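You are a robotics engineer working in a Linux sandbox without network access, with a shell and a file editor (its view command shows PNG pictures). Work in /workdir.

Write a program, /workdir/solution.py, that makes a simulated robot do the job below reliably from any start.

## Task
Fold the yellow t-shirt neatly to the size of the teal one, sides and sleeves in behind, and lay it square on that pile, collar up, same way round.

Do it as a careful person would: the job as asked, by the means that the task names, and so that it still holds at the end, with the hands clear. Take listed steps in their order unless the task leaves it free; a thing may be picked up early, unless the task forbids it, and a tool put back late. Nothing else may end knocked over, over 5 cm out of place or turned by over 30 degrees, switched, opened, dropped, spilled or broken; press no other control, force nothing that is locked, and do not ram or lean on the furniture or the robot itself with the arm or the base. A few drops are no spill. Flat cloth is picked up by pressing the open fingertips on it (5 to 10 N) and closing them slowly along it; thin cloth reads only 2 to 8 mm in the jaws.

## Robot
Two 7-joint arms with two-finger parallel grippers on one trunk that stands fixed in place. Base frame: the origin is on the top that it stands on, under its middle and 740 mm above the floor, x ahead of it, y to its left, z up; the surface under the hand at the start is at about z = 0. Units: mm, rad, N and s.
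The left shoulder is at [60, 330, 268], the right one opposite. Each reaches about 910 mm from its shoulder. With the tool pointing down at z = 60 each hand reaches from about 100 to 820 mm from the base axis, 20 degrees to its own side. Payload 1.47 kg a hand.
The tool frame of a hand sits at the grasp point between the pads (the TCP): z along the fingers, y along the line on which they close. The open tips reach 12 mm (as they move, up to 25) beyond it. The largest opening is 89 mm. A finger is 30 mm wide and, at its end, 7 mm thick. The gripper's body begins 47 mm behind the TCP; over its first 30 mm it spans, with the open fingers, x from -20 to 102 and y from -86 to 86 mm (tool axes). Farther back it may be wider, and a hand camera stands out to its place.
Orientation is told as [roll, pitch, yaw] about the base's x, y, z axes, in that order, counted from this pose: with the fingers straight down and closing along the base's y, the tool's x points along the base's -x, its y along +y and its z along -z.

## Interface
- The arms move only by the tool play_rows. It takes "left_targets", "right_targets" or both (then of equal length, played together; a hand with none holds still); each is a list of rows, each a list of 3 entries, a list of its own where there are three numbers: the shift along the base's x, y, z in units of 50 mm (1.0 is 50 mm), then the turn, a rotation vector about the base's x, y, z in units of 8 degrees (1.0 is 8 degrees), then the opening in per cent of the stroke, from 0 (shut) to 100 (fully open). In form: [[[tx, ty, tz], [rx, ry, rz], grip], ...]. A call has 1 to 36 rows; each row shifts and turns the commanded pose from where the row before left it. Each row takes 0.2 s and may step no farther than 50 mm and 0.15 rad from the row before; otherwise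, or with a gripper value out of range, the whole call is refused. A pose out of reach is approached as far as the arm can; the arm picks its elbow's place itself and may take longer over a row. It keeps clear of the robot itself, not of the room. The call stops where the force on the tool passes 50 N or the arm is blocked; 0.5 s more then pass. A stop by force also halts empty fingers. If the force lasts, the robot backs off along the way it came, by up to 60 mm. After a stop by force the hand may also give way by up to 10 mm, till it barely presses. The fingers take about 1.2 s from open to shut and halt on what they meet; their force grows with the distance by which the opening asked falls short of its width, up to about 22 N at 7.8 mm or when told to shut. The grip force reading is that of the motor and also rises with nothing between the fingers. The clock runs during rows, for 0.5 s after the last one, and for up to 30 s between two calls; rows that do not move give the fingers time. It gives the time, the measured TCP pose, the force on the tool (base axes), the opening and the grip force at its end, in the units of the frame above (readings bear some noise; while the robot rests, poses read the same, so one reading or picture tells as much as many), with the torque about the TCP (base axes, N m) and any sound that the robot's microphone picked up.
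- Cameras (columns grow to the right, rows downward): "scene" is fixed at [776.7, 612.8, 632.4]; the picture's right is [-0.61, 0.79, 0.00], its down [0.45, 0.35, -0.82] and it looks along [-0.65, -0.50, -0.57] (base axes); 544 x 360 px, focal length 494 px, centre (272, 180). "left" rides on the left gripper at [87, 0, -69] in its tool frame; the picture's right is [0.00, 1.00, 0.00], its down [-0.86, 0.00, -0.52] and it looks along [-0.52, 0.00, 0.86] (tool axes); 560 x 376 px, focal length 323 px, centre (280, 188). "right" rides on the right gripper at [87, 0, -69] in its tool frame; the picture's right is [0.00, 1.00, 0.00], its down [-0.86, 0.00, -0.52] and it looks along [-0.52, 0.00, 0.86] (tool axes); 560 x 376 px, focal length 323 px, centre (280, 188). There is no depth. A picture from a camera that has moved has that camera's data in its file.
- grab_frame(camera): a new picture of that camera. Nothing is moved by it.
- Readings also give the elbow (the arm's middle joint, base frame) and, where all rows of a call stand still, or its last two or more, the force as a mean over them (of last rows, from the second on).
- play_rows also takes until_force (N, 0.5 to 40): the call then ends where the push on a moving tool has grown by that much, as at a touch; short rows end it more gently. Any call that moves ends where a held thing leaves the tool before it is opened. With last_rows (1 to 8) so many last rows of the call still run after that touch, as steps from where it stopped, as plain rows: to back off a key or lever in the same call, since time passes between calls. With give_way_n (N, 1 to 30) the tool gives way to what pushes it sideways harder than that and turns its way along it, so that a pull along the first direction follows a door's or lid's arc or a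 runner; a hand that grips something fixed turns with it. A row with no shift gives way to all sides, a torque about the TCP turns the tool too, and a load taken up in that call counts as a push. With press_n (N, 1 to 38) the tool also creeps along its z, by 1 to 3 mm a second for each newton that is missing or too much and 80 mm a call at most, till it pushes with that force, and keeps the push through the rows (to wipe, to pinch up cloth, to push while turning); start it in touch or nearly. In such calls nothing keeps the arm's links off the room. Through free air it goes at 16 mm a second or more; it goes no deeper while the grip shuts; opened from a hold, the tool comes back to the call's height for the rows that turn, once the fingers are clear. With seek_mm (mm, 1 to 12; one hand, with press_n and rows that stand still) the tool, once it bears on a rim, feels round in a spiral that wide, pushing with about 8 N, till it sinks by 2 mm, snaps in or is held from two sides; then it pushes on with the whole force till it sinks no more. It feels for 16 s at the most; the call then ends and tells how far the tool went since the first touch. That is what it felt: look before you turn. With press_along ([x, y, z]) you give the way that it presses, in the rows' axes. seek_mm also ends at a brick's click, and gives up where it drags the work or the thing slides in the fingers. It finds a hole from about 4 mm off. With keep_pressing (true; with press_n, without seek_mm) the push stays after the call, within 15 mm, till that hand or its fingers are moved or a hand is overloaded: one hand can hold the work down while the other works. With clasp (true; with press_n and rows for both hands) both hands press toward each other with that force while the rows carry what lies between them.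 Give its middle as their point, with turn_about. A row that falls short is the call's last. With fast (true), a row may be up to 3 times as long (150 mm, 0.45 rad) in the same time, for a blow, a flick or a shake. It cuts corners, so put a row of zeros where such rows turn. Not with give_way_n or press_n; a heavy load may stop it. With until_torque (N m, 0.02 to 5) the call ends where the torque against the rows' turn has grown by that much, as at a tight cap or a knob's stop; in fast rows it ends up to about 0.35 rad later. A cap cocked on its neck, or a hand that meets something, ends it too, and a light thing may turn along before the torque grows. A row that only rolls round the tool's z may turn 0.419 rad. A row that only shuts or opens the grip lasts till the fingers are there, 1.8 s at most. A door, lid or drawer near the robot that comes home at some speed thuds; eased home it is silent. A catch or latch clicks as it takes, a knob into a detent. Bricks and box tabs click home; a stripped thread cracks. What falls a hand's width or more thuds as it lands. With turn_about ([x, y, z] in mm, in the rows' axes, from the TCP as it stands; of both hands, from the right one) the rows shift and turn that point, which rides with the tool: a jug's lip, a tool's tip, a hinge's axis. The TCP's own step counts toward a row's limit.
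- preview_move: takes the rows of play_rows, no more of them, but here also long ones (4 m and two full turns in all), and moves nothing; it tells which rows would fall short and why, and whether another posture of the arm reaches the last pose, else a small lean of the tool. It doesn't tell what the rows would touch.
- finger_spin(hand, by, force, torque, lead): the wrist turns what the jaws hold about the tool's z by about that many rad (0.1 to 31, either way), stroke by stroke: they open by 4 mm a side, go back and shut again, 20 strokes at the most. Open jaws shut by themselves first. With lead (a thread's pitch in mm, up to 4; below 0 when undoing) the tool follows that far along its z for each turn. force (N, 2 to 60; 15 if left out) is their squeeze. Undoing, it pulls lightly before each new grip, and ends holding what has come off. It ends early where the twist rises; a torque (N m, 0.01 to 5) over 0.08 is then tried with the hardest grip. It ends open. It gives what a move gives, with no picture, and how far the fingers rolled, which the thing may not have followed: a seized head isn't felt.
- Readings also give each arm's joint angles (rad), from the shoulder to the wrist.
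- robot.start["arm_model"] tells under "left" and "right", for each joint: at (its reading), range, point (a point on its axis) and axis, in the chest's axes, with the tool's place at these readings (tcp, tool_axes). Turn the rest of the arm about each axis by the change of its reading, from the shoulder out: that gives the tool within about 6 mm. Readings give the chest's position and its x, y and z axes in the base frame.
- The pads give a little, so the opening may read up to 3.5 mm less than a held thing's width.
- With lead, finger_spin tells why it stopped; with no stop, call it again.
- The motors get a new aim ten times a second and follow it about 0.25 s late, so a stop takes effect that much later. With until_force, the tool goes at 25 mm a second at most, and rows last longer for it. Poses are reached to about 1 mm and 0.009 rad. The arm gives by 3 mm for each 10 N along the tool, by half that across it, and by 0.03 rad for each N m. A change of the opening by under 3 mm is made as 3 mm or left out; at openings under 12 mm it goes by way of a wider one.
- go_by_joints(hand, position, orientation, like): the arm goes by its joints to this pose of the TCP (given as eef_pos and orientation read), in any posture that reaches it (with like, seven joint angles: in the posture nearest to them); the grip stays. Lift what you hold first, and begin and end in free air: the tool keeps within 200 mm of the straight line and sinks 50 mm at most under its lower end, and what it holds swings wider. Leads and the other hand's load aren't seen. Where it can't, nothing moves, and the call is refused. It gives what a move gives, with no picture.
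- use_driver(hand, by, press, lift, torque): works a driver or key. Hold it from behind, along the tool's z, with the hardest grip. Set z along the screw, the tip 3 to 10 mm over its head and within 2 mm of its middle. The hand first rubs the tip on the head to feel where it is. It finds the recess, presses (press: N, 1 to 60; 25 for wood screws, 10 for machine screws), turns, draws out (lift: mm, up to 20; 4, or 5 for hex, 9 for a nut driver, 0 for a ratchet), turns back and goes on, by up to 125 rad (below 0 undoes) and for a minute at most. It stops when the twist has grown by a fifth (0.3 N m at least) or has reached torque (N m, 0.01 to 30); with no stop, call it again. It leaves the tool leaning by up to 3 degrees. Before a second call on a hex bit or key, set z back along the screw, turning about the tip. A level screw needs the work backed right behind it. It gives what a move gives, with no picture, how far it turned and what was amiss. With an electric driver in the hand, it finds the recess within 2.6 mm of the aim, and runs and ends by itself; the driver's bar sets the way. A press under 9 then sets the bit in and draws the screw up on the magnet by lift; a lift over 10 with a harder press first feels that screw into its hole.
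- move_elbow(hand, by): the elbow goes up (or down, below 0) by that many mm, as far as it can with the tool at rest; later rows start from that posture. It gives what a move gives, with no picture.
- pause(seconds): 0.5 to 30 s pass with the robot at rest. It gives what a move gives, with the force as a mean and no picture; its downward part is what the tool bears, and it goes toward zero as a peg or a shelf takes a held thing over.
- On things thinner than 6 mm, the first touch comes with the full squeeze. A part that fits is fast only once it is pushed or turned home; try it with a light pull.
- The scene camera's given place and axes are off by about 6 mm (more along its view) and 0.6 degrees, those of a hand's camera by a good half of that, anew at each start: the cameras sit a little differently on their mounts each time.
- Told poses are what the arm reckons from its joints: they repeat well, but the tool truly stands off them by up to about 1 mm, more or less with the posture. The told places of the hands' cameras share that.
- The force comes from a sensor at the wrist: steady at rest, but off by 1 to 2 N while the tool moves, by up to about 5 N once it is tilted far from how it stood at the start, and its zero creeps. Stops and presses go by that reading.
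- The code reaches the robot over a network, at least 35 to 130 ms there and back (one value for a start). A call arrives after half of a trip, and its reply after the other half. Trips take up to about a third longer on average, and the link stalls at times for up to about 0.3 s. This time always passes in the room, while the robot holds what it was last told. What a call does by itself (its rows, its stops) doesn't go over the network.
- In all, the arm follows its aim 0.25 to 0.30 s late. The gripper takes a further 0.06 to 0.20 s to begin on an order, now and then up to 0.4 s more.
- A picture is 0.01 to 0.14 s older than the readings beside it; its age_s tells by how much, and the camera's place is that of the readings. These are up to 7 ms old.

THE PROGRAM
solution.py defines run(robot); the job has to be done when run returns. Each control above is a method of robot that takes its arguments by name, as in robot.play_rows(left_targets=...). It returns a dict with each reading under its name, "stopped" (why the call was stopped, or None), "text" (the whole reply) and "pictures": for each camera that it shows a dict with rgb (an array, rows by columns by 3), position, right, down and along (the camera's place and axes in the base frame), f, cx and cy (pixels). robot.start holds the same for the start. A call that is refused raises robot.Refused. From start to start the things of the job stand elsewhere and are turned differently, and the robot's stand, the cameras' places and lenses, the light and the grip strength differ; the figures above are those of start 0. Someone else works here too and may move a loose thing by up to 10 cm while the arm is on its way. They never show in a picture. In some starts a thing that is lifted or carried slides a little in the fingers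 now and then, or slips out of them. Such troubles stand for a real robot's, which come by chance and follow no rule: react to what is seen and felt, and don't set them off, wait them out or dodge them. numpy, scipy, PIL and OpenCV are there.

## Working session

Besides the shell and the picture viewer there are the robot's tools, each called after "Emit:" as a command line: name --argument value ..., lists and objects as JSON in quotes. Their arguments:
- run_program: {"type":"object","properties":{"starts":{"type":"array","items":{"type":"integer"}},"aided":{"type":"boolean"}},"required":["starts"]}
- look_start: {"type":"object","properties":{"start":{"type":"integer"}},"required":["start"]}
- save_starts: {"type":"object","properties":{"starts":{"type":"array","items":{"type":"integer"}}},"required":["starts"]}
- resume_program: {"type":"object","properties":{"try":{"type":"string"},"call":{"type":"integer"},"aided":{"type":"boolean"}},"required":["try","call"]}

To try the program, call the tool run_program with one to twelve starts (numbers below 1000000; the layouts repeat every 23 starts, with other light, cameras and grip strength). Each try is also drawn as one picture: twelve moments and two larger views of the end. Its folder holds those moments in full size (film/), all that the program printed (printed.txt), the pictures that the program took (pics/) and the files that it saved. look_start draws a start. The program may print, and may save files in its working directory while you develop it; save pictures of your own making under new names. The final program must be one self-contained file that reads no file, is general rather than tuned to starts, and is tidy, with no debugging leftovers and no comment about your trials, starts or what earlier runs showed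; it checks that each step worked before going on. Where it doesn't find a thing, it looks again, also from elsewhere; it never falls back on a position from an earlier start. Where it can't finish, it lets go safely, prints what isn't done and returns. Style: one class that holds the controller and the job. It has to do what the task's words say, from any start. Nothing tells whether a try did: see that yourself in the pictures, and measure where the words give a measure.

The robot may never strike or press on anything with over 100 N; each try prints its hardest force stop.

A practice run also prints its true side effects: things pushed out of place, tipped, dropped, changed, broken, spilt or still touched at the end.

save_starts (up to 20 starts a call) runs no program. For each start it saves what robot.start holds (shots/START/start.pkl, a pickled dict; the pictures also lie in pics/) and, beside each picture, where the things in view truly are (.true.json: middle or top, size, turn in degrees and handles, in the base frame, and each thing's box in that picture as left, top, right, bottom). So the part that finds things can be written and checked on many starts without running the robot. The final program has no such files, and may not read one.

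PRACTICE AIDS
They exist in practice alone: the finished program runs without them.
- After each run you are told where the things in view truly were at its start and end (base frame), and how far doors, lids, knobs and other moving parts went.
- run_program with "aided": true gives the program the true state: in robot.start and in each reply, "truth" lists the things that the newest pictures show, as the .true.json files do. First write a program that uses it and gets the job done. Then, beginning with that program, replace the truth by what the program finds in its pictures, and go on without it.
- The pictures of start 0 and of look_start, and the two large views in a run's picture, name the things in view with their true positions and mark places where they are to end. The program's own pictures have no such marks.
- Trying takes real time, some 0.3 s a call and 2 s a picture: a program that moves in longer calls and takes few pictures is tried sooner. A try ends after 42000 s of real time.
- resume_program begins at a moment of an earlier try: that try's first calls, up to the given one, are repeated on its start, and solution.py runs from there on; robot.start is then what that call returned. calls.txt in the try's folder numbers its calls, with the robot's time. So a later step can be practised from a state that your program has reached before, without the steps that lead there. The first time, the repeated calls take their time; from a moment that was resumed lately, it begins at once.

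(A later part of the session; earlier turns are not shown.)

```bash
cd /workdir; sed -n 420,900p main.py
```

```text
        for rgb, valid in pictures:
            red, green, blue = np.log(cv2.GaussianBlur(rgb, (0, 0), 0.7)).transpose(2, 0, 1)
            warmth, yellowness = red - green, green - blue - 0.7 * (red - green)
            wood = valid & (warmth > 0.05) & (yellowness < 0.55)
            level = np.clip(np.median(yellowness[wood]), 0.15, 0.4) if wood.any() else 0.28
            lit = np.maximum(red, green) > np.log(45)
            yellow = (yellowness > level + 0.33) & (warmth > 0.03) & (red > np.log(28))
            ink = lit & (((warmth > 0.62) & (yellowness < 0.3)) | (green - blue < 0.24))
            votes += np.stack([yellow, ink, (warmth < -0.3) & (green > np.log(30))]) * valid
            count = count + valid
        yellow, ink, teal = votes > 0.49 * np.maximum(count, 1)
        yellow = morph(yellow & (self.on_table(GRID) > -12), cv2.MORPH_OPEN, 6)
        ink &= morph(yellow, cv2.MORPH_CLOSE, 64)
        rim = outline(morph(yellow | ink, cv2.MORPH_CLOSE, 10))
        cloth = np.zeros(GRID.shape, bool) if rim is None else paint(rim)
        return View(count > 0, cloth, ink & cloth, teal & ~cloth, rim)

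    def lookout(self, hand, at, height, back=40.0):
        """A pose, so far back towards the arm's base, from which the camera sees a place above the fingers."""
        base, out = self.base[hand], unit(at - self.base[hand])
        spot = base + np.clip(abs(at - base) - back, 260, 640) * out
        spot = max(spot.real, min(200, 400 - 1.2 * abs(spot.imag))) + 1j * spot.imag
        sight = at - spot - 42 * out
        lean = np.radians(22) * out + unit(sight) * np.arctan2(abs(sight), height + 120)
        lean += out * short(along(lean, out), abs(self.stretch_lean(hand, spot, height)))
        return Pose(spot, height, self.bearing(hand, at), lean, STROKE)

    def nearer_hand(self, at):
        return min(HANDS, key=lambda h: abs(abs(at - self.base[h]) - 400))

    def look(self, at, level=3.0, height=500.0):
        """Map the shirt round a place, from further poses for as long as part of it is out of sight."""
        hand, pictures = self.nearer_hand(at), []
        for attempt in range(4):
            self.fly({hand: self.lookout(hand, at, height)})
            pictures.append(self.picture(hand, level))
            view = self.view = self.interpret(pictures)
            if view.rim is None:
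                break
            hidden = morph(view.cloth, cv2.MORPH_DILATE, 16) & ~view.seen
            if not hidden.any():
                break
            at = GRID[hidden].mean() + 70j * unit(at - self.base[hand]) * (attempt - 1) * (attempt > 0)
        return view

    def survey(self):
        """Look over the whole table for its edges, the pile and the shirt."""
        pictures, views = [], []
        for spot, lean in ((340 + 200j, 31), (310 + 560j, 35), (570 + 200j, 40)):
            spots = {"left": spot, "right": spot.conjugate()}
            self.fly({h: Pose(at, 480.0, self.bearing(h, at), np.radians(lean) * unit(at - self.base[h]), STROKE)
                      for h, at in spots.items()})
            pictures += [self.picture(h) for h in HANDS]
        self.edges = []
        self.find_edges(pictures, [self.interpret([p]) for p in pictures])
        view = self.interpret(pictures)
        teal = outline(view.teal & (self.on_table(GRID) > 0))
        if teal is None or view.rim is None:
            raise Hitch("the shirt or the pile is not to be seen")
        self.find_pile(teal.mean())
        self.spot = view.rim.mean()

    def find_edges(self, pictures, views):
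        """The table's edges are the long straight lines where the brightness falls away from the robot."""
        places, falls = [], []
        for (rgb, valid), view in zip(pictures, views):
            light = cv2.GaussianBlur(cv2.medianBlur(np.log(rgb[::2, ::2, 0]), 5), (0, 0), 1)
            fall = -(np.gradient(light, axis=0) + 1j * np.gradient(light, axis=1))
            bare = morph(valid, cv2.MORPH_ERODE, 36) & ~morph(view.cloth | view.teal, cv2.MORPH_DILATE, 70)
            keep = bare[::2, ::2] & (np.abs(fall) > 0.02)
            places.append(GRID[::2, ::2][keep])
            falls.append(unit(fall[keep]) * np.minimum(np.abs(fall[keep]) / 0.05, 1))
        places, falls = np.concatenate(places), np.concatenate(falls)

        def strongest(normal):
            distance, vote = along(places, normal), along(falls, normal)
            keep = (np.abs(vote) > 0.96 * np.abs(falls)) & (distance > 250) & (self.on_table(places) > -20)
            votes = np.convolve(np.bincount((distance[keep] / 4).astype(int), vote[keep], 400), np.ones(3), "same")
            return votes.max(), normal, 4.0 * votes.argmax() + 2

        _, normal, distance = max((strongest(np.exp(1j * a)) for a in np.radians(np.arange(-120, 121))), key=lambda e: e[0])
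        self.edges.append((normal, distance))
        for side in (1j, -1j, -1):
            votes, side_normal, side_distance = strongest(normal * side)
            if votes > 150:
                self.edges.append((side_normal, side_distance))

    def top_shirt(self, at):
        """Frame, size and outline of the top shirt of the pile, or None; its middle is at 0, its collar towards -v."""
        hand = self.nearer_hand(at)
        for back in (40, 100, -20):
            self.fly({hand: self.lookout(hand, at, 330.0, back)})
            view = self.interpret([self.picture(hand, PILE_TOP + (12 if self.stacked else -4))])
            plain = view.cloth & ~view.ink if self.stacked else view.teal & (self.on_table(GRID) > -20)
            rim = outline(morph(plain, cv2.MORPH_CLOSE, 12))
            if rim is None:
                continue
            hull = cv2.convexHull(xy(rim).astype(np.float32))
            top, at = paint(hull[:, 0] @ [1, 1j]), rim.mean()
            printed = GRID[morph(top, cv2.MORPH_ERODE, 24) & ~plain & ~(view.cloth & ~view.ink)]
            middle, size, angle = cv2.minAreaRect(hull)
            if (morph(top, cv2.MORPH_DILATE, 12) & ~view.seen).any() or min(size) < 150 or not len(printed):
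                continue
            middle, turn = complex(*middle), np.exp(1j * np.radians(angle))
            quarter = max(range(4), key=lambda k: ((printed.mean() - middle) / (turn * 1j ** k)).imag)
            return Frame(middle, turn * 1j ** quarter), complex(*(size[::-1] if quarter % 2 else size)), view
        return None

    def find_pile(self, at):
        found = self.top_shirt(at)
        if found is None and self.pile is None:
            raise Hitch("the pile cannot be measured")
        if found and self.stacked:
            self.pile = found[0].advanced(*self.seat)
        elif found:
            self.pile, self.size = found[0], found[1] + PILE_RIM

    def recognise(self, ends):
        """Score and frame of the best fit of the pattern: to all the cloth, or to what lies behind the ends let go last."""
        view = self.view
        if ends:
            line = unit(ends[1] - ends[0])
            line *= np.sign(across(GRID[view.cloth].mean() - ends[0], line))
        inner = GRID[paint(500 + PATTERN)][::37] - 500
        inner = inner[np.abs(inner.real) < 150]
        rim = view.rim[self.on_table(view.rim) > 6]
        best = (-np.inf, None)
        for (place, out, _), (corner, bisector, _) in itertools.product(corners(view.rim), corners(trace(PATTERN, 4.0), least=1.1)):
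            frame, agree = register(rim, PATTERN, Frame(place - out / bisector * corner, out / bisector))
            spots = frame.world(inner)
            missing = (self.on_table(spots) > 6) & ~view.cloth[cells(spots)]
            score = agree.sum() - missing.sum()
            if ends:
                score = max(score, agree[across(rim - ends[0], line) > 25].sum() - missing[across(spots - ends[0], line) > 50].sum())
            if 4.0 * score > best[0]:
                best = (4.0 * score, frame)
        return best

    # ------------------------------------------------------------------ room and reach

    def on_table(self, z):
        return np.min([distance - along(z, normal) for normal, distance in self.edges] or [np.abs(z) * 0 + 999], axis=0)

    def off_pile(self, z):
        w = self.pile.local(z)
        x, y = np.abs(w.real) - self.size.real / 2, np.abs(w.imag) - self.size.imag / 2
        return np.hypot(np.maximum(x, 0), np.maximum(y, 0)) + np.minimum(np.maximum(x, y), 0) - 8

    def off_feet(self, z):
        return np.min([np.abs(z - 10) - 55] + [np.abs(z - base) - 65 for base in self.base.values()], axis=0)

    def clear(self, z):
        return np.minimum(self.off_pile(z), self.off_feet(z))

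    def brushing(self, frame, half):
        """How far cloth would reach into the pile if it covered a symmetric polygon."""
        rim = trace(np.r_[half, -half[::-1].conj()], 50.0)
        return short(np.min([self.off_pile(frame.world(w)) for w in np.r_[rim, (rim[::4] + rim.mean()) / 2]], axis=0), 10)

    def reach(self, hand, z, far=740.0):
        radius = np.abs(z - self.base[hand])
        return np.min([radius - 205, far - radius, np.abs(z) - 130, np.abs(z - self.base[OTHER[hand]]) - 230,
                       np.real(z) - np.minimum(110, 180 - 1.2 * SIDE[hand] * np.imag(z))], axis=0)

    def pinchable(self, hand, z):
        return np.min([self.reach(hand, z), self.on_table(z) - 22, self.clear(z) - 18], axis=0)

    def apart(self, left, right):
        """By how much the arms clear each other with their hands at these places."""
        a, b = self.base["left"], self.base["right"]
        gap = np.minimum(off_segment(left, b, right), off_segment(right, a, left))
        crossed = (across(b - a, left - a) * across(right - a, left - a) < 0) & \
                  (across(a - b, right - b) * across(left - b, right - b) < 0)
        return np.where(crossed, -gap, gap) - 125

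    def by_both(self, left, right):
        return np.min([self.pinchable("left", left), self.pinchable("right", right), self.apart(left, right)], axis=0)

    def by_either(self, *places):
        return np.max([np.min([self.pinchable(h, z) for z in places], axis=0) for h in HANDS], axis=0)

    def by_pair(self, *stages):
        """Margin of the better way to give two hands the pairs of places, one pair after the other."""
        return np.maximum(np.min([self.by_both(a, b) for a, b in stages], axis=0),
                          np.min([self.by_both(b, a) for a, b in stages], axis=0))

    @staticmethod
    def placements(step=15, side=450):
        x, y, angle = np.meshgrid(np.arange(60, 750, step), np.arange(-side, side + 1, step), np.radians(np.arange(0, 360, 10)))
        return Frame((x + 1j * y).ravel(), np.exp(1j * angle.ravel()))

    # ------------------------------------------------------------------ handling cloth

    def yaws(self, hand, path, closings, slack):
        """Yaws along a path that close the jaws along the given lines, or within slack of them, the best first."""
        bearings = np.array([self.bearing(hand, pose.at) for pose in path])
        chain = [np.angle(1j * closings[0])]
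        for closing in closings[1:]:
            chain.append(nearest(np.angle(1j * closing), chain[-1], np.pi))
        twists = sorted((np.array(chain) + k * np.pi - bearings for k in range(-2, 3)), key=lambda t: np.abs(t).max())
        limit = 3.0 - min(slack, 1) / 2
        return [bearings + np.r_[t[0], np.clip(t[1:], -limit, limit)] for t in twists if abs(t[0]) < 3.0 and np.abs(t).max() < 3.0 + slack]

    @staticmethod
    def hands_clear(left, right):
        """Whether the grippers and their cameras keep off each other in two poses."""
        parts, radii = np.array([0, 80, 40j, -40j]), np.array([52, 30, 26, 26])
        a, b = (pose.at + np.exp(1j * pose.yaw) * parts for pose in (left, right))
        return (np.abs(a[:, None] - b) > radii[:, None] + radii + 8).all()

    @staticmethod
    def jaw(grasp):
        """Where the fingers meet when they have pinched up the cloth."""
        return grasp.edge - grasp.out * (grasp.depth - FINGER)

    def plan_take(self, grasps, carry, closings, level=0.0, slack=0.0, tilt=0.0):
        """The flight to some grasps and the carry that is to follow, with yaws that the arms can run, or None."""
        paths = {h: [Pose(g.edge + g.out * (g.gap / 2 + FINGER / 2 - g.depth), level, lean=-g.out * tilt if tilt else None, gap=g.gap)] + carry.get(h, [])
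                 for h, g in grasps.items()}
        for hand, grasp in grasps.items():
            tips = paths[hand][0].at + grasp.out * ((grasp.gap / 2 + FINGER) * np.array([[1], [-1]]) + [15j, -15j])
            if not level and self.off_pile(tips).min() < 2:
                return None
        for choice in itertools.product(*(self.yaws(h, paths[h], [g.out] + closings.get(h, []), slack) for h, g in grasps.items())):
            turned = {h: [p._replace(yaw=y) for p, y in zip(paths[h], yaws)] for h, yaws in zip(grasps, choice)}
            if len(grasps) == 2 and not all(self.hands_clear(*poses) for poses in zip(*turned.values())):
                continue
            flight = self.approach({h: path[0]._replace(height=level + HOVER) for h, path in turned.items()}, turned)
            if flight:
                return Plan(grasps, level, flight, {h: [p._replace(gap=0.0) for p in path[1:]] for h, path in turned.items()})
        return None

    def take(self, plan, thickness, trust):
        """Fly to the grasps, correct them from close by as far as that can be trusted, and pinch; gives the corrections."""
        grasps, level, flight, _ = plan
        self.move(flight)
        errors = {h: self.sight(h, grasps[h].edge, level + thickness / 2) for h in grasps}
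        errors = {h: unit(error) * min(abs(error), trust) for h, error in errors.items()}
        self.move({h: [flight[h][-1]._replace(at=flight[h][-1].at + errors[h], height=level + thickness + rest) for rest in (25, 12, 4, 0)]
                   for h in grasps})
        self.pinch(grasps)
        return errors

    def sight(self, hand, spot, level):
        """From close by, how far the edge of the cloth lies from where the map has it."""
        close = self.interpret([self.picture(hand, level)])
        row, column = cells(spot)
        maps = [np.pad((2 * view.cloth - 1.0) * view.seen, size)[row:row + 2 * size + 1, column:column + 2 * size + 1]
                for view, size in ((close, 38), (self.view, 25))]
        match = cv2.matchTemplate(*(m.astype(np.float32) for m in maps), cv2.TM_CCORR)
        area = cv2.matchTemplate(*(np.abs(m).astype(np.float32) for m in maps), cv2.TM_CCORR)
        shifts = CELL * (np.arange(-13, 14)[:, None] + 1j * np.arange(-13, 14))
        match = match / np.maximum(area, 500) - 0.002 * np.abs(shifts)
        if match.max() < 0.55:
            raise Hitch("the shirt is not where it was")
        return shifts.flat[match.argmax()]

    def press(self, hands, force):
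        """Lower the fingertips until they bear on what is under them."""
        for _ in range(6):
            self.play({h: [[[0, 0, 0], [0, 0, 0], float(self.gap[h] / STROKE * 100)]] * 4 for h in hands}, press_n=force)
            if min(self.state[h + "_contact_force"][2] for h in hands) > force / 2:
                return
        raise Hitch("the fingers found nothing to press on")

    def pinch(self, grasps):
        """Press the open tips on the table and sweep the outer finger up to the inner one."""
        for _ in range(3):
            self.press(grasps, self.PRESS)
            rows, count = {}, int(max(self.gap[h] for h in grasps) / 8) + 1
            for hand, grasp in grasps.items():
                gaps = np.linspace(self.gap[hand], 0, count + 1)
                sweep = max(gaps[0] - FINGER, 0) / 2 / count
                rises = np.diff(np.interp(gaps, *TIP_BY_GAP)) - sweep * short(along(self.pose(hand).lean, grasp.out))
                rows[hand] = [[(np.r_[xy(-grasp.out * sweep), rise] / 50).tolist(), [0, 0, 0], float(gap / STROKE * 100)]
                              for gap, rise in zip(gaps[1:], rises)] + [[[0, 0, 0], [0, 0, 0], 0]] * 2
            try:
                self.play(rows, press_n=self.PRESS)
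            except Hitch:
                self.gap.update({h: self.state[h + "_gripper_width"] for h in grasps})
                continue
            self.holding |= set(grasps)
            if min(self.state[h + "_gripper_width"] for h in grasps) > 0.7:
                return
            break
        raise Hitch("the fingers caught no cloth")

    def release(self, tabs):
        """Open the jaws and stroke each pinched-up tab flat, the way and length given."""
        self.holding -= set(tabs)
        poses = {h: self.pose(h) for h in tabs}
        self.move({h: [Pose(lean=p.lean, gap=30.0)] for h, p in poses.items()}, dwell=1)
        self.move({h: [Pose(p.at + tabs[h], p.height + rise, lean=max(p.lean, self.stretch_lean(h, p.at + tabs[h], p.height + rise), key=abs))
                       for rise in (3, HOVER)] for h, p in poses.items()}, step=30.0)

    def let_go(self):
        """Lay down whatever still hangs from a hand, open the jaws and raise the hands."""
        held = [h for h in self.holding if self.state[h + "_gripper_width"] > 0.7 and self.pose(h).height > 70]
        self.holding = set(held[:1])
        free = [h for h in HANDS if h not in self.holding]
        with contextlib.suppress(Hitch):
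            self.move({h: [Pose(lean=self.pose(h).lean, gap=45.0)] for h in free}, dwell=2)
            for hand in held[:1]:
                self.move({OTHER[hand]: self.flight(OTHER[hand], self.rest(OTHER[hand]))})
                self.draw_out(hand)
        self.holding = set()
        with contextlib.suppress(Hitch):
            self.move({h: [Pose(lean=self.pose(h).lean, gap=45.0)] for h in HANDS}, dwell=2)
            self.park()

    # ------------------------------------------------------------------ spreading

    def tip_grasp(self, tip):
        inner = GRID[self.view.cloth & (np.abs(GRID - tip) < 45)].mean()
        return Grasp(tip, unit(tip - inner), *self.CORNER_GRASP)

    def tips(self):
        """Grasps at the tips of the cloth, those that stand out most first."""
        middle = GRID[self.view.cloth].mean()
        found = sorted(corners(self.view.rim, least=0.4), key=lambda c: -abs(c[0] - middle) - 30 * c[2])
        return [self.tip_grasp(place) for place, _, _ in found]

    def lanes(self, hand):
        """The best few strips of table along which a hand can draw out the shirt, each as start and end."""
        lanes = self.placements()
        keep = self.pinchable(hand, lanes.world(270)) > -30
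        lanes = Frame(lanes.origin[keep], lanes.turn[keep])
        start, end = lanes.world(-270), lanes.world(270)
        cost = 2 * short(self.reach(hand, start, 700), 20) + 2 * short(self.reach(hand, lanes.origin), 20)
        cost += 2 * pinch_cost(self.pinchable(hand, end)) + 0.02 * np.abs(lanes.origin - 400)
        for length in (300, 400, 500):
            tail = lanes.world(270 - length)
            cost += pinch_cost(self.by_pair((end, tail)) if length > 450 else self.by_either(tail))
            cost += 0.5 * (short(self.on_table(tail), 110) + short(self.clear(tail), 100))
        cost += 0.5 * (short(self.on_table(start), 60) + short(self.clear(lanes.world(110)), 60))
        cost += 2 * self.brushing(Frame(end, -1j * lanes.turn), np.array([30, 95 - 300j, 95 - 560j]))
        return [(start[k], end[k]) for k in best_few(cost, lanes, 4)]

    def draw_out(self, hand, grasp=None):
        """Let the shirt hang from one hand and draw it out on the table; False if the arm cannot."""
        now = self.pose(hand)
        at = self.jaw(grasp) if grasp else now.at
        for start, end in self.lanes(hand):
            lift = at + 0.3 * (self.spot - at) if self.reach(hand, at + 0.3 * (self.spot - at)) > 0 else at
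            path = [Pose(at, max(now.height * (not grasp), 200.0)), Pose(lift, 520.0)] + self.swing(hand, lift, start, (590.0, 590.0))
            path += [Pose(start, 590.0), Pose(start, 520.0), Pose(end + 0.15 * (start - end), 70.0), Pose(end, 10.0)]
            if grasp:
                closings = [grasp.out * unit((p.at - self.base[hand]) / (at - self.base[hand])) for p in path]
                plan = self.plan_take({hand: grasp}, {hand: path}, {hand: closings}, slack=9.0)
                if plan is None:
                    continue
                self.take(plan, 20.0, 8.0)
                path = plan.carry[hand]
            else:
                twist = np.clip(now.yaw - self.bearing(hand, at), -2.5, 2.5)
                path = [p._replace(yaw=self.bearing(hand, p.at) + twist) for p in path]
                if not self.feasible({hand: path}):
                    continue
            self.move({hand: path[:5]}, dwell=2)
            self.move({hand: path[5:]})
            self.ends, self.spot = [end], end + 0.45 * (start - end)
            self.release({hand: 20 * unit(end - start)})
            return True
        return False

    def open_out(self, wanted):
        """Draw the shirt out by the first of the wanted grasps, or else of its tips, that a hand can get."""
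        options = [(g, h) for g in wanted + self.tips() for h in sorted(HANDS, key=lambda h: -self.pinchable(h, g.edge))]
        options.sort(key=lambda o: short(self.pinchable(o[1], o[0].edge), -10) // 15)
        if not any(self.plan_take({hand: grasp}, {}, {}) and self.draw_out(hand, grasp) for grasp, hand in options[:12]):
            raise Hitch("no tip of the shirt is in reach")

    def triangle_cost(self, lay):
        """How badly a shirt laid out by a hem corner and a sleeve would lie for the next grasp."""
        cost = 0
        for side in (1, -1):
            tip, end = lay.world(side * 110 - 285j), lay.world(-side * 235)
            cost += pinch_cost(self.by_pair((tip, end))) + short(self.on_table(tip), 45) + 0.5 * short(self.clear(lay.world(side * 190 - 150j)), 10)
        return cost

    def hem_cost(self, lay):
        """How badly a shirt laid out by its sleeves would lie for taking its hem."""
        a, b = lay.world(160 - 325j), lay.world(-160 - 325j)
        return 2 * pinch_cost(self.by_pair((a, b)) - 10) + sum(0.5 * short(self.clear(lay.world(w)), 10) for w in (-160j, 160 - 160j, -160 - 160j, -325j))

    def folding_cost(self, shirt):
        """How badly a flat shirt would lie for folding."""
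        rim = [shirt.world(w) for w in trace(PATTERN, 60.0)]
        cost = sum(0.5 * short(self.clear(z), 8) + 0.12 * short(self.on_table(z), 8) for z in rim)
        for side in (1, -1):
            moves = [[shirt.world(flank(w, side)) for w in pair] for pair in ((SLEEVE - 10, SLEEVE - 290), (HEM - 25j, HEM - 25j - 115))]
            cost += sum(pinch_cost(self.by_either(*move)) for move in moves)
            cost += 0.1 * np.minimum(short(self.by_pair(*zip(*moves))), 100)
        line = shirt.turn * np.sign(shirt.turn.imag + 1e-6)
        for v in (30, 230, HEM.imag - 10):
            left, right = (shirt.world(1j * v) + SIDE[h] * 74 * line for h in HANDS)
            cost += 2 * short(self.by_both(left, right), 12)
            cost += sum(200 * short(2.7 - np.abs(np.angle(SIDE[h] * line / (z - self.base[h])))) for h, z in zip(HANDS, (left, right)))
        return cost + short(self.by_either(shirt.world(235j)), 15)

    def plan_lay(self, grasps, span, drape, cost_of, sides=(1, -1)):
        """The best few ways to lay down the shirt when it hangs from two grasps.

        A lay's frame has the held ends at -span/2 and span/2 and the cloth at negative v; the left
        hand is at side * span/2.
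        """
        plans, everywhere, length = [], self.placements(), -drape[-1].imag
        now = [self.jaw(grasps[h]) for h in HANDS]
        for side in sides:
            left, right = (everywhere.world(s * span / 2) for s in (side, -side))
            keep = np.nonzero(self.by_both(left, right) > -45)[0]
            lay, left, right = Frame(everywhere.origin[keep], everywhere.turn[keep]), left[keep], right[keep]
            cost = 3 * pinch_cost(self.by_both(left, right)) + cost_of(lay) + 0.02 * np.abs(lay.world(-0.5j * length) - 400)
            cost += 3 * self.brushing(lay, drape) + 0.4 * self.brushing(lay, drape[-2:] - 60j)
            left, right = (z - 1j * lay.turn * (length + 20) for z in (left, right))
            cost += 2 * (short(self.reach("left", left, 790)) + short(self.reach("right", right, 790)))
            cost += sum(short(self.apart(*self.between(now, (left, right), share)), 50) for share in (0.35, 0.7, 1))
            cost += 4 * np.abs(np.angle((left - right) / (now[0] - now[1]))) + short(self.by_both(*now), 5)
            plans += [Lay(cost[k], grasps, Frame(lay.origin[k], lay.turn[k]), side, span, drape) for k in best_few(cost, lay, 3)]
        return sorted(plans, key=lambda plan: plan.cost)

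    @staticmethod
    def between(start, end, share):
        """A pair of places part of the way from one pair to another."""
        middle = (sum(start) + (sum(end) - sum(start)) * share) / 2
        a, b = start[0] - start[1], end[0] - end[1]
        half = (np.abs(a) + (np.abs(b) - np.abs(a)) * share) / 2 * np.exp(1j * (np.angle(a) + (np.angle(b) - np.angle(a)) * share))
        return middle + half, middle - half

    def lay_out(self, lay, spare=0.0):
        """Lift the shirt by two places, pull the spare length out of it and lay it down; False if the arms cannot."""
        _, grasps, frame, side, span, drape = lay
        way, line, length = 1j * frame.turn, side * frame.turn, -drape[-1].imag
        ends = frame.origin + line * (span - spare) / 2 * np.array([1, -1])
        for run_up in np.arange(length + 90, length - 40, -10):
            if min(self.reach(h, end - way * run_up, 780) for h, end in zip(HANDS, ends)) > 15 and \
                    (run_up < length + 20 or not self.brushing(frame, drape[-2:] + 1j * (length - run_up))):
                break
        now, paths, closings = [self.jaw(grasps[h]) for h in HANDS], {}, {}
        lifts = [(self.between(now, ends - way * run_up, share), (length + 85) * rise)
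                 for share, rise in ((0, 0.3), (0.12, 0.9), (0.55, 1), (1, 1))]
        for k, hand in enumerate(HANDS):
            touch = ends[k] - way * (run_up - 10)
            paths[hand] = [Pose(pair[k], height) for pair, height in lifts]
            paths[hand] += [Pose(touch, length - 20), Pose(touch + way * (length - 90), 70.0), Pose(ends[k] - way * 25, 22.0), Pose(ends[k], 7.0)]
            closings[hand] = [1j * (pair[0] - pair[1]) for pair, _ in lifts] + [way] * 2 + [way + SIDE[hand] * line] * 2
        plan = self.plan_take(grasps, paths, closings, slack=1.5)
        if plan is None:
            return False
        self.take(plan, 11.0, 8.0)
        paths = plan.carry
        if spare:
            self.move({h: path[:4] for h, path in paths.items()})
            self.move({h: [Pose(path[3].at + SIDE[h] * line * spare * 0.8)] for h, path in paths.items()}, until_force=2.5)
            gain = (abs(self.pose("left").at - self.pose("right").at) - (span - spare) - 8) / 2
            paths = {h: [p._replace(at=p.at + SIDE[h] * line * gain) for p in path[4:]] for h, path in paths.items()}
        self.move(paths)
        self.ends, self.spot = [self.pose(h).at for h in HANDS], frame.world(-0.5j * length)
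        self.release({h: way * 30 for h in HANDS})
        return True

    def pairings(self, pair):
        """The ways to give two grasps to the two hands that look possible."""
        ways = [dict(zip(HANDS, pair[::order])) for order in (1, -1)]
        return [grasps for grasps in ways if self.by_both(*(g.edge for g in grasps.values())) > -50]

    def lay_by_tips(self, pairs, drape, cost_of):
        """Lay the shirt out taut by whichever of some pairs of grasps suits the arms best."""
        lays = [lay for a, b in pairs for grasps in self.pairings((a, b))
                for lay in self.plan_lay(grasps, abs(a.edge - b.edge) - 30, drape, cost_of)]
        return any(self.lay_out(lay, 40.0) for lay in sorted(lays, key=lambda lay: lay.cost + 0.2 * lay.span)[:6])

    def end_grasp(self, end, out):
        """A grasp at the tip of the cloth that lies furthest out near where a hand let go."""
        near = self.view.rim[np.abs(self.view.rim - end) < 75]
        return self.tip_grasp(near[np.argmax(along(near, out))]) if len(near) else None

    def landmark(self, frame, corner, ends):
        """A grasp at a corner of the pattern, if that corner shows or was let go last."""
        expected = frame.world(corner)
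        for end in ends:
```

```bash
cd /workdir; sed -n 900,1370p main.py
```

```text
        for end in ends:
            if abs(end - expected) < (95 if corner.imag > ARMPIT.imag else 140):
                return self.end_grasp(end, unit(end - np.mean(ends)) + 0.6 * unit(expected - frame.world(230j)))
        for place, out, _ in sorted(corners(self.view.rim), key=lambda c: abs(c[0] - expected)):
            if abs(place - expected) < (32 if corner.imag > ARMPIT.imag else 55) and self.on_table(place) > 8:
                return Grasp(place, out, *self.CORNER_GRASP)
        return None

    def neighbours(self, ends):
        """Pairs of grasps: the tip that hung lowest between two ends, with either of those ends."""
        rim = self.view.rim
        apex = self.tip_grasp(rim[np.argmax(np.abs(across(rim - ends[0], unit(ends[1] - ends[0]))))])
        grasps = [self.end_grasp(end, unit(end - np.mean(ends)) + 0.6 * unit(end - apex.edge)) for end in ends]
        return [(apex, grasp) for grasp in grasps if grasp and abs(grasp.edge - apex.edge) > 230]

    def front_shows(self, frame):
        w = frame.local(GRID[self.view.ink])
        return ((np.abs(w.real) < 90) & (np.abs(w.imag - 170) < 75)).sum() * CELL ** 2 > 250

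    def lay_by_hem(self, hems, frame, front_up):
        """Lay the shirt out by its hem corners: face down for folding, or so that the hands can swap corners."""
        span, lays = 2 * (HEM.real - 0.7 * (self.CORNER_GRASP[0] - FINGER)) + 4, []
        for grasps in self.pairings(hems):
            down = np.sign(along(grasps["left"].edge - grasps["right"].edge, frame.turn)) * (-1 if front_up else 1)
            flat = self.plan_lay(grasps, span, HEM_DRAPE, lambda lay: self.folding_cost(Frame(lay.world(1j * HEM_DRAPE[-1].imag), lay.turn)))
            lays += [lay for lay in flat if lay.side == down]
            if min(lay.cost for lay in lays) > flat[0].cost + 50:
                for side in (1, -1):
                    swaps = self.plan_lay(grasps, span, HEM_DRAPE, lambda lay: self.swap_cost(lay, side), [side])
                    lays += [lay._replace(cost=lay.cost + flat[0].cost + 30) for lay in swaps]
        return any(self.lay_out(lay) for lay in sorted(lays, key=lambda lay: lay.cost)[:5])

    def swap_cost(self, lay, side):
        body = [lay.world(u - 1j * v) for u in (-150, 0, 150) for v in (100, 250)]
        return 3 * short(self.by_both(lay.world(-side * 160), lay.world(side * 160)), 25) + \
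            sum(0.2 * short(self.clear(z), 10) + 0.1 * short(self.on_table(z), 10) for z in body)

    def lay_by_length(self, end):
        """Take a drawn-out shirt by its two ends, or draw it out again by its tail if it is short."""
        rim = self.view.rim
        tail = rim[np.argmax(np.abs(rim - end))]
        head = rim[np.argmax(np.abs(rim - tail) - np.abs(rim - end) / 2)]
        pair = self.tip_grasp(tail), self.tip_grasp(head)
        self.draws += 1
        self.note("drawn", score=abs(head - tail), ends=[head, tail])
        if abs(head - tail) > 490 - 25 * self.draws and self.lay_by_tips([pair], DIAGONAL_DRAPE, self.triangle_cost):
            self.draws = self.lays = 0
        else:
            self.open_out([pair[0]])

    def spread(self):
        """Take the shirt one step nearer to lying flat and face down; True if it does and can be folded there."""
        ends, self.ends = self.ends, []
        if len(ends) == 1:
            return self.lay_by_length(ends[0])
        score, frame = self.recognise(ends)
        known = score > 330
        hems, sleeves = ([known and self.landmark(frame, flank(w, s), ends) for s in (1, -1)] for w in (HEM, SLEEVE))
        front_up = known and self.front_shows(frame)
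        misfit, self.frame = self.match(frame, []) if known else (np.inf, None)
        self.note("spread", score=score, hems=[bool(g) for g in hems], sleeves=[bool(g) for g in sleeves], front=front_up, misfit=misfit, frame=frame, ends=ends)
        if misfit < 20 + 3 * (self.lays + self.restarts) and not front_up and self.foldable():
            return True
        self.lays += 1
        if self.lays > 6 or not (all(hems) and self.lays != 4 and self.lay_by_hem(hems, frame, front_up) or
                                 all(sleeves) and self.lay_by_tips([sleeves], SLEEVE_DRAPE, self.hem_cost) or
                                 all(hems) and self.lay_by_hem(hems, frame, front_up) or
                                 ends and self.lay_by_tips(self.neighbours(ends), SIDE_DRAPE, self.hem_cost)):
            self.restarts += bool(ends)
            self.lays = 0
            self.open_out([g for g in hems + sleeves if g] + self.tips()[self.restarts % 3:])
        return False

    # ------------------------------------------------------------------ folding

    def plan_flip(self, moves, level, arc):
        """A plan to carry each grasp over in an arc so that its edge lands on a goal, or None."""
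        for hands in sorted(itertools.permutations(HANDS, len(moves)),
                            key=lambda hs: -min(self.pinchable(h, z) for h, (g, goal) in zip(hs, moves) for z in (g.edge, goal))):
            grasps, paths = {}, {}
            for hand, (grasp, goal) in sorted(zip(hands, moves)):
                start = self.jaw(grasp)
                end = goal - unit(goal - start) * (grasp.depth - FINGER)
                roll = unit(goal - start) * self.ROLL
                grasps[hand] = grasp
                paths[hand] = [Pose(start + (end - start) * share, level + arc * abs(end - start) * rise, lean=roll * share if self.ROLL else None)
                               for share, rise in ((0.04, 0.3), (0.22, 0.8), (0.5, 1), (0.78, 0.75), (0.96, 0.25), (1, 0))]
            if len(moves) == 2 and min(self.apart(a.at, b.at) for a, b in zip(*paths.values())) < -15:
                continue
            plan = self.plan_take(grasps, paths, {h: [grasps[h].out] * 6 for h in hands}, slack=0.25)
            if plan:
                return plan
        return None

    def flip(self, plan, thickness, wipe):
        if plan is None:
            raise Hitch("the fold is out of reach")
        errors = self.take(plan, thickness, 12.0)
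        self.move({h: [p._replace(at=p.at + errors[h]) for p in path] for h, path in plan.carry.items()}, step=30.0)
        self.release({h: -grasp.out * (grasp.depth + 12) * wipe for h, grasp in plan.grasps.items()})

    def outermost(self, side, low, high):
        """The point of the rim furthest out to one side between two levels of the shirt."""
        w = self.frame.local(self.view.rim)
        w = w[(w.imag > low) & (w.imag < high)]
        if not len(w):
            raise Hitch("the shirt has lost its shape")
        return w[np.argmax(side * w.real)]

    def side_moves(self, side):
        """Grasps at the sleeve and at the hem on one side, each with the place where its edge is to land."""
        frame, crease, moves = self.frame, side * (self.size.real / 2 + self.ALLOW), []
        for low, high, extra in ((105, 135, 8), (HEM.imag - 38, HEM.imag - 30, 0)):
            w = self.outermost(side, low, high)
            moves.append((Grasp(frame.world(w), side * frame.turn, self.SIDE_GRASP[0] + extra, self.SIDE_GRASP[1] + extra),
                          frame.world(2 * crease - w.conjugate())))
        return moves

    def half_moves(self, places):
        """Grasps at the end of the shirt, at the given places across it, that fold it to the pile's length."""
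        frame, end = self.frame, self.HALF_END
        w, crease = frame.local(self.view.rim), self.size.imag + end * self.HALF_ALLOW
        edges = [u + 1j * end * (end * w[np.abs(w.real - u) < 8].imag).max() for u in places]
        return [(Grasp(frame.world(edge), end * 1j * frame.turn, *self.HEM_GRASP), frame.world(edge.conjugate() + 2j * crease)) for edge in edges]

    def foldable(self):
        """Whether both sleeves lie outside the body and the arms can make all the folds where the shirt lies."""
        flips = [[move] for side in (1, -1) for move in self.side_moves(side)]
        flips.append(self.half_moves(np.array([1, -1]) * (self.size.real / 2 - 20)))
        return min(side * self.outermost(side, 105, 190).real for side in (1, -1)) > 180 - 8 * self.lays and \
            all(self.plan_flip(moves, 13.0, self.ARC) for moves in flips)

    def fold_side(self, side):
        moves = self.side_moves(side)
        plan = self.TOGETHER and self.plan_flip(moves, 13.0, self.ARC)
        if not plan:
            self.flip(self.plan_flip(moves[:1], 13.0, self.ARC), 6.0, self.WIPE)
            self.look(self.frame.world(220j))
            self.note("sleeve", frame=self.frame)
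            self.park()
            plan = self.plan_flip([(self.side_moves(side)[1][0], moves[1][1])], 11.0, self.ARC)
        self.flip(plan, 6.0, self.WIPE)

    def fold_half(self):
        """Fold the upper half over the lower one, which turns the front upwards."""
        frame, end = self.frame, self.HALF_END
        places = [self.outermost(side, *((40, 70) if end < 0 else (HEM.imag - 45, HEM.imag - 25))).real - 20 * side for side in (1, -1)]
        plan = self.TWO_HALF and self.plan_flip(self.half_moves(places), 20.0, self.HALF_ARC)
        self.flip(plan or self.plan_flip(self.half_moves([np.mean(places)]), 20.0, self.HALF_ARC), 11.0, self.HALF_WIPE)
        if end < 0:
            self.frame = Frame(frame.world(2j * (self.size.imag + end * self.HALF_ALLOW)), -frame.turn)
        self.spot = self.frame.world(115j)

    # ------------------------------------------------------------------ stacking

    def pile_room(self):
        """Map of how far each place is from what the sliding pile must not run into or off."""
        room = np.minimum(self.on_table(GRID) + 30, self.off_feet(GRID))
        for back in self.edges[0][0] * 1j ** np.arange(4):
            if back.real < -0.3:
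                room = np.minimum(room, max(along(base, back) for base in self.base.values()) + 90 - along(GRID, back))
        if not self.stacked:
            room = np.minimum(room, CELL * (distance_transform_edt(~self.view.cloth) - distance_transform_edt(self.view.cloth)))
        return room

    def pile_margin(self, room, pile):
        rim = trace(np.array([self.size, -self.size.conjugate(), -self.size, self.size.conjugate()]) / 2, 26.0)
        return np.min([room[cells(pile.world(w))] for w in rim], axis=0)

    def pusher(self, shift, angle):
        """Which way and where two fingertips push the pile for a motion, in its own axes, and how unsure that is."""
        way = 1j ** np.rint(np.angle(shift) / (np.pi / 2))
        depth, width = (np.abs(along(self.size, direction)) / 2 for direction in (way, 1j * way))
        forward = np.maximum(along(shift, way), 1.0)
        slant = across(shift, way) / forward
        centre = -depth * slant - self.GYRATION ** 2 * angle / forward
        offset = np.clip(centre, 72 - width, width - 72)
        return way, way * (1j * offset - depth), short(26 - np.abs(centre - offset)) + 100 * short(0.37 - np.abs(slant))

    def leg_cost(self, room, start, goal, caution):
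        """Cost of moving the pile in one go, for either hand: pressed on from above, or pushed once it is loaded."""
        shift, angle = start.motion_to(goal)
        frames = [start.advanced(shift * share, angle * share) for share in np.linspace(0, 1, 8)]
        margins = np.array([self.pile_margin(room, frame) for frame in frames[1:]])
        cost = 8 + 0.02 * np.abs(shift) + 4 * np.abs(angle) + np.mean(4 * short(margins, 4) + 0.3 * short(margins, 22), axis=0)
        places = [frame.origin for frame in frames]
        if self.stacked:
            way, contact, doubt = self.pusher(shift, angle)
            places = [frames[0].world(contact - 45 * way)] + [frame.world(contact - 15 * way) for frame in frames]
            cost = cost + caution * np.minimum(doubt, 150) * (1 + np.abs(shift) / 150)
            cost += short(np.min([self.off_feet(z) for z in places + [frames[0].world(contact - 130 * way)]], axis=0), 60)
        reach = np.array([np.min([self.reach(hand, z, 690 if self.stacked else 740) for z in places], axis=0) for hand in HANDS])
        return cost + 0.5 * short(reach, 10) + 3 * short(reach, -25)

    def plan_legs(self, room, goal):
        """Cost of the best way of one or two legs to a goal for the pile, and a few first legs with their hands."""
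        way, length, slant, bend = (a.ravel() for a in np.meshgrid(1j ** np.arange(4), np.geomspace(12, 600, 26), *[np.linspace(-1, 1, 9)] * 2))
        if self.stacked:
            vias = self.pile.advanced(way * length * (1 + 0.36j * slant), bend * length / 260)
        else:
            vias = self.pile.advanced(way * length * np.exp(0.7j * slant), 2.4 * bend)
        vias = Frame(np.r_[goal.origin, vias.origin], np.r_[goal.turn, vias.turn])
        rest = np.minimum(0.8 * self.leg_cost(room, vias, goal, 0.5).min(axis=0) + 2, 0.6 * vias.off(goal))
        cost = self.leg_cost(room, self.pile, vias, 2.0) + rest + 100 * (rest > 25) * (vias.off(self.pile) < 60)
        return cost.min(), [(HANDS[cost[:, k].argmin()], vias.pick(k)) for k in best_few(cost.min(axis=0), vias, 10)]

    def drag_pile(self, hand, frames):
        """Press on the pile and lead it through some frames; False if the arm cannot."""
        outs = frames.origin - self.base[hand]
        far = np.abs(outs).argmax()
        places = frames.world(-unit(outs[far]) / frames.turn[far] * np.clip(abs(outs[far]) - 690, 0, 35))
        bearings = np.unwrap(self.bearing(hand, places))
        twists = np.unwrap(np.angle(frames.turn)) - bearings
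        path = [Pose(at, PILE_TOP - 12, yaw, 0j, STROKE) for at, yaw in zip(places, bearings + twists - (twists.max() + twists.min()) / 2)]
        flight = self.approach({hand: path[0]._replace(height=HOVER + 15)}, {hand: path})
        if flight is None:
            return False
        self.move(flight)
        self.move({hand: [Pose(height=PILE_TOP - 8, lean=0j)]}, step=25.0)
        self.press([hand], self.SLIDE_PRESS)
        self.move({hand: [p._replace(height=None) for p in path[1:]]}, step=30.0, dwell=1, press_n=self.SLIDE_PRESS)
        self.move({hand: [Pose(height=HOVER + 25)]})
        return True

    def push_paths(self, hand, frames, way, contact, slack):
        """Ways for two leaning fingertips to come up to the foot of the pile, follow it through some frames and leave."""
        frames = frames.pick([0, *range(len(frames.origin)), -1])
        backs = np.r_[34, np.full(len(frames.origin) - 2, slack), 28]
        for lean, camera in ((0.42, -1), (0.45, 1), (0.22, -1), (0.3, 1), (0.0, -1)):
            places = frames.world(contact - way * (backs + 11 - 15 * lean))
            yaws = np.unwrap(np.angle(camera * way * frames.turn))
            yaws += nearest(yaws.mean(), self.bearing(hand, places).mean()) - yaws.mean()
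            path = [Pose(at, 4 - 15 * lean, yaw, lean * way * turn, STROKE) for at, yaw, turn in zip(places, yaws, frames.turn)]
            outs = places - self.base[hand]
            wrist_bent = (along(lean * way * frames.turn, unit(outs)) < np.maximum(np.abs(outs) - 300, 190) / 600).all()
            if wrist_bent and np.abs(yaws - self.bearing(hand, places)).max() < 2.95:
                yield path + [path[-1]._replace(height=HOVER + 35)]

    def push_pile(self, frames, pushers, slack=0.0):
        """Push the pile through some frames, each hand the way and at the place given; False if the arms cannot."""
        for choice in itertools.product(*(self.push_paths(h, frames, *pusher, slack) for h, pusher in pushers.items())):
            paths = dict(zip(pushers, choice))
            flight = self.approach({h: path[0]._replace(height=HOVER + 35) for h, path in paths.items()}, paths)
            if flight:
                self.move(flight)
                self.move(paths, step=28.0)
                return True
        return False

    def slide(self, shift, angle, hand=None, pushers=None):
        """Move the pile by a steady motion and measure it afresh; False if the arms cannot."""
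        shares = np.linspace(0, 1, int(abs(shift) / 55 + abs(angle) / 0.26) + 2)
        frames = self.pile.advanced(shift * shares, angle * shares)
        if pushers:
            done = self.push_pile(frames, pushers, 5.0)
        elif self.stacked:
            done = self.push_pile(frames, {hand: self.pusher(shift, angle)[:2]})
        else:
            done = self.drag_pile(hand, frames)
        if done:
            self.pile = frames.pick(-1)
            self.find_pile(self.pile.origin)
        return done

    def move_pile(self, goal, good_enough):
        """Slide the pile towards a goal, looking after each leg, until it lies well enough."""
        for _ in range(8):
            if good_enough() or not any(self.slide(*self.pile.motion_to(via), hand) for hand, via in self.plan_legs(self.pile_room(), goal)[1]):
                break

    def place_pile(self, cost_of, spare):
        """Slide the pile to where it is of most use, unless it lies nearly as well as that."""
        room, places, anchor = self.pile_room(), self.placements(20, 800), self.pile if self.stacked else self.home
        places = places.pick(self.pile_margin(room, places) > 14)
        cost = cost_of(places) + 0.03 * np.abs(places.origin - anchor.origin) + 14 * np.abs(np.angle(places.turn / anchor.turn))
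        cost += 0.5 * short(self.pile_margin(room, places), 30)
        if cost_of(self.pile) > cost_of(places.pick(cost.argmin())) + spare:
            goal = places.pick(min(best_few(cost, places, 4), key=lambda k: cost[k] + self.plan_legs(room, places.pick(k))[0]))
            self.move_pile(goal, lambda: cost_of(self.pile) < cost_of(goal) + spare)

    def spinning_cost(self, pile):
        """How badly a pile would lie for being turned between both hands."""
        return sum(short(self.reach(h, pile.origin, 690), 120) for h in HANDS) + 2 * short(self.on_table(pile.origin), 135) + \
            short(self.off_feet(pile.origin), 270)

    def spin_pile(self, angle):
        """Turn the loaded pile on the spot between both hands, by as much of an angle as they can; False if by none."""
        for part in np.arange(angle + 0.08 * np.sign(angle), 0.3 * np.sign(angle), -0.25 * np.sign(angle)):
            frames, options = self.pile.advanced(0j, np.linspace(0, part, 7)), []
            for way in 1j ** np.arange(4):
                contact = -way * complex(abs(along(self.size, way)) / 2, np.sign(angle) * (abs(across(self.size, way)) / 2 - 72))
                options.append((self.apart(frames.world(1.1 * contact), frames.world(-1.1 * contact)).min(), way, contact))
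            margin, way, contact = max(options, key=lambda option: option[0])
            if margin > 0 and self.slide(0j, part, pushers={"left": (way, contact), "right": (-way, -contact)}):
                return True
        return False

    def bring_home(self):
        """Put the pile back where it stood, the way round it stood."""
        for spare in (30, 30, 5, 5) * self.stacked:
            if abs(self.pile.turn - self.home.turn) > 0.5:
                self.place_pile(self.spinning_cost, spare)
                self.park()
                self.spin_pile(np.angle(self.home.turn / self.pile.turn))
        self.move_pile(self.home, lambda: self.pile.off(self.home) < 28)
        if not self.at_home():
            raise Hitch("the pile is not back in its place")

    def at_home(self):
        return abs(self.pile.origin - self.home.origin) < 30 and abs(self.pile.turn - self.home.turn) < 0.35

    def parking_cost(self, pile):
        """How much a pile would be in the way of spreading the shirt."""
        zone = (np.arange(120, 701, 58)[:, None] + 1j * np.arange(-360, 361, 60)).ravel()
        zone = zone[(self.on_table(zone) > 0) & (np.abs(zone - 250) < 470)]
        return sum(0.2 * short(np.abs(z - pile.origin), 210) for z in zone)

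    def packet_grasps(self):
        """The grasps at the two corners of one end of the folded shirt, and the length that hangs from them."""
        frame, end, (depth, gap) = self.frame, self.END, self.PACKET_GRASP
        w = frame.local(self.view.rim)
        sides = np.array([self.outermost(side, 70, 190).real for side in (1, -1)])
        places = sides - self.INSET * np.array([1, -1])
        edges = [(end * w[np.abs(w.real - u) < 12].imag).max() for u in places]
        inset = min(edges) - depth
        grasps = [Grasp(frame.world(u + 1j * end * edge), end * 1j * frame.turn, edge - inset, min(gap - depth + edge - inset, 86))
                  for u, edge in zip(places, edges)]
        ends = w.imag.min(), w[np.abs(w.real - sides.mean()) < 40].imag.max()
        return grasps, inset + FINGER - end * ends[end < 0], ends[1] - ends[0]

    def landing(self, pile, grasps, hang, length):
        """The way the hands go as they lay the folded shirt on a pile, and where each of them starts and ends."""
        way, line = self.END * 1j * pile.turn, (self.jaw(grasps[0]) - self.jaw(grasps[1])) * -pile.turn / self.frame.turn
        ends = [pile.origin + way * (hang - length / 2 + self.OVERSHOOT) + side * line / 2 for side in (1, -1)]
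        return way, [end - way * (hang + self.DRAG) for end in ends], ends

    def stacking_cost(self, pile):
        """How badly a pile would lie for taking the folded shirt."""
        grasps, hang, length = self.packet_grasps()
        now, swing = [self.jaw(g) for g in grasps], np.angle(-pile.turn / self.frame.turn)
        _, starts, ends = self.landing(pile, grasps, hang, length)
        order = 1 if self.by_both(*now) > self.by_both(*now[::-1]) else -1
        cost = 3 * np.abs(swing) + 100 * short(self.SWING - np.abs(swing)) + 0.02 * np.abs(np.mean(starts, axis=0) - np.mean(now))
        for (left, right), far in ((starts[::order], 680), (ends[::order], 690)):
            cost += 2 * (pinch_cost(self.reach("left", left, far)) + pinch_cost(self.reach("right", right, far))) + 2 * short(self.apart(left, right), 5)
            cost += sum(200 * short(2.85 - np.abs(np.angle(SIDE[h] * (left - right) / (z - self.base[h])))) for h, z in zip(HANDS, (left, right)))
        cost += (np.abs(pile.turn - self.home.turn) > 0.5) * (6 + np.minimum(0.1 * self.spinning_cost(pile), 12))
        return cost + sum(3 * short(np.abs(g.edge + 25 * g.out - pile.origin), 170) for g in grasps)

    def plan_stack(self):
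        """A plan to lift the folded shirt by two corners and lay it on the pile the other way up, or None."""
        pair, hang, length = self.packet_grasps()
        way, starts, ends = self.landing(self.pile, pair, hang, length)
        out, now, top = pair[0].out, [self.jaw(g) for g in pair], PILE_TOP + hang
        for order in sorted((1, -1), key=lambda order: -self.by_both(*now[::order])):
            paths, closings, peeled = {}, {}, np.array(now) - out * self.PEEL
            middle, line = peeled.mean(), (now[0] - now[1]) / 2
            for hand, k in zip(HANDS, (0, 1)[::order]):
                turns = np.exp(1j * np.angle(way / -out) * np.array([0.5, 1]))
                aloft = [middle + (np.mean(starts) - middle) * share + (1 - 2 * k) * line * turn for share, turn in zip((0.5, 1), turns)]
                paths[hand] = [Pose(now[k] - out * 12, 60.0), Pose(peeled[k], hang - 10), Pose(aloft[0], top + 25), Pose(aloft[1], top + 25),
                               Pose(starts[k] + way * 8, top - 5), Pose(ends[k] - way * (30 + self.DRAG), PILE_TOP + self.DROP + 50),
                               Pose(ends[k] - way * 8, PILE_TOP + self.DROP + 12), Pose(ends[k], PILE_TOP + self.DROP)]
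                if self.LEAN:
                    paths[hand][5:] = [p._replace(lean=-way * self.LEAN * s) for p, s in zip(paths[hand][5:], (0.7, 1, 1))]
                closings[hand] = [out, out, out * turns[0]] + [way] * 5
            plan = self.plan_take(dict(zip(HANDS, pair[::order])), paths, closings, tilt=self.TILT)
            if plan:
                return plan
        return None

    def stack(self):
        """Bring the pile to where both hands reach it, if it is not there, and lay the folded shirt on it."""
        for spare in (25, 5):
            self.place_pile(self.stacking_cost, spare)
            self.park()
            plan = self.plan_stack()
            if plan:
                break
        else:
            raise Hitch("the pile cannot be reached")
        self.take(plan, 22.0, self.PACKET_TRUST)
        self.move({h: path[:4] for h, path in plan.carry.items()}, step=35.0, dwell=3)
        self.move({h: path[4:] for h, path in plan.carry.items()}, step=25.0)
        self.stacked = True
        self.release({h: self.END * 1j * self.pile.turn * (g.depth + 10) * self.PACKET_WIPE for h, g in plan.grasps.items()})

    # ------------------------------------------------------------------ the job

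    def shape(self, folds):
        """Outline of the shirt after the given folds: 1 and -1 for its sides, 0 for its lower half."""
        edge = self.size.real / 2
        folded = np.r_[HALF[:3], edge + 27j, edge + 1j * (self.size.imag if 0 in folds else HEM.imag)]
        right, left = (folded if side in folds else HALF for side in (1, -1))
        return np.r_[right, -left[:0:-1].conj()]

    def match(self, guess, folds):
        """Fit the outline due after the given folds to the shirt; gives the worst misfit and the frame.

        Sleeves that are still to be folded and the very corners of the hem may lie as they like.
        """
        shape, rim = self.shape(folds), self.view.rim
        rim, due = rim[self.on_table(rim) > 6], trace(shape, 4.0)
        middle = guess.world(shape.mean()) + GRID[self.view.cloth].mean() - GRID[paint(guess.world(shape))].mean()

        def counts(frame, z):
            w = frame.local(z)
            free = (np.abs(w.real) > 145) & (np.abs(w.imag - 115) < 115) & (np.abs(w.real) < 270) & ~np.isin(np.sign(w.real), folds)
            return z[~free & (np.abs(np.abs(w.real) + 1j * w.imag - HEM) > 25) & (self.on_table(z) > 14)]

        fits = []
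        for turn in guess.turn * np.exp(1j * np.array([0, -0.3, 0.3])):
            frame = register(rim, shape, Frame(middle - turn * shape.mean(), turn), (40, 30, 20, 16, 14, 14))[0]
            pairs = (counts(frame, frame.world(due)), rim), (counts(frame, rim), frame.world(due))
            fits.append((max(cKDTree(xy(b)).query(xy(a))[0].max() for a, b in pairs), frame))
        return min(fits, key=lambda fit: fit[0])

    def note(self, what, **facts):
        pass

    def step(self):
        """Look at the shirt and do the next thing that it needs; True once the job is done."""
        if self.pile is None or self.spot is None:
            self.survey()
        elif self.spot != self.pile.origin:
            self.find_pile(self.pile.origin)
        on_pile = self.spot == self.pile.origin
        view = self.look(self.spot, PILE_TOP + 10, 380.0) if on_pile else self.look(self.spot, 3.0 + len(self.folds) ** 2)
        if view.rim is None:
            self.spot = None
            raise Hitch("the shirt is not where it was")
        self.park()
        if on_pile:
            w = self.pile.local(view.rim)
            self.note("pile", low=xy(w).min(0) + xy(self.size) / 2, high=xy(w).max(0) - xy(self.size) / 2, frame=self.pile)
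            return True
        self.spot = GRID[view.cloth].mean()
        if self.folds:
            fits = [(*self.match(self.frame, folds), folds) for folds in (self.folds, self.folds[:-1])]
            misfit, self.frame, self.folds = min(fits, key=lambda fit: fit[0])
            self.note("fold", folds=self.folds, misfit=misfit, frame=self.frame, box=np.ptp(xy(self.frame.local(view.rim)), axis=0))
            if misfit > self.MISFIT:
                self.folds = []
        if not (self.folds or self.spread()):
            return False
        if 0 in self.folds:
            self.stack()
        elif len(self.folds) == 2:
            self.folds.append(0)
            self.fold_half()
        else:
            self.folds.append(-self.folds[0] if self.folds else 1)
            self.fold_side(self.folds[-1])
        return False

    def run(self):
        for _ in range(self.STEPS):
            try:
                if self.step():
                    self.park()
                    print("The yellow shirt lies folded on the pile.")
                    return
            except Hitch as hitch:
                print(f"Trying again: {hitch}.")
                self.note("hitch " + str(hitch))
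                self.let_go()
        print("Not done: the yellow shirt does not lie folded on the pile.")


def run(robot):
    ShirtFolder(robot).run()
```

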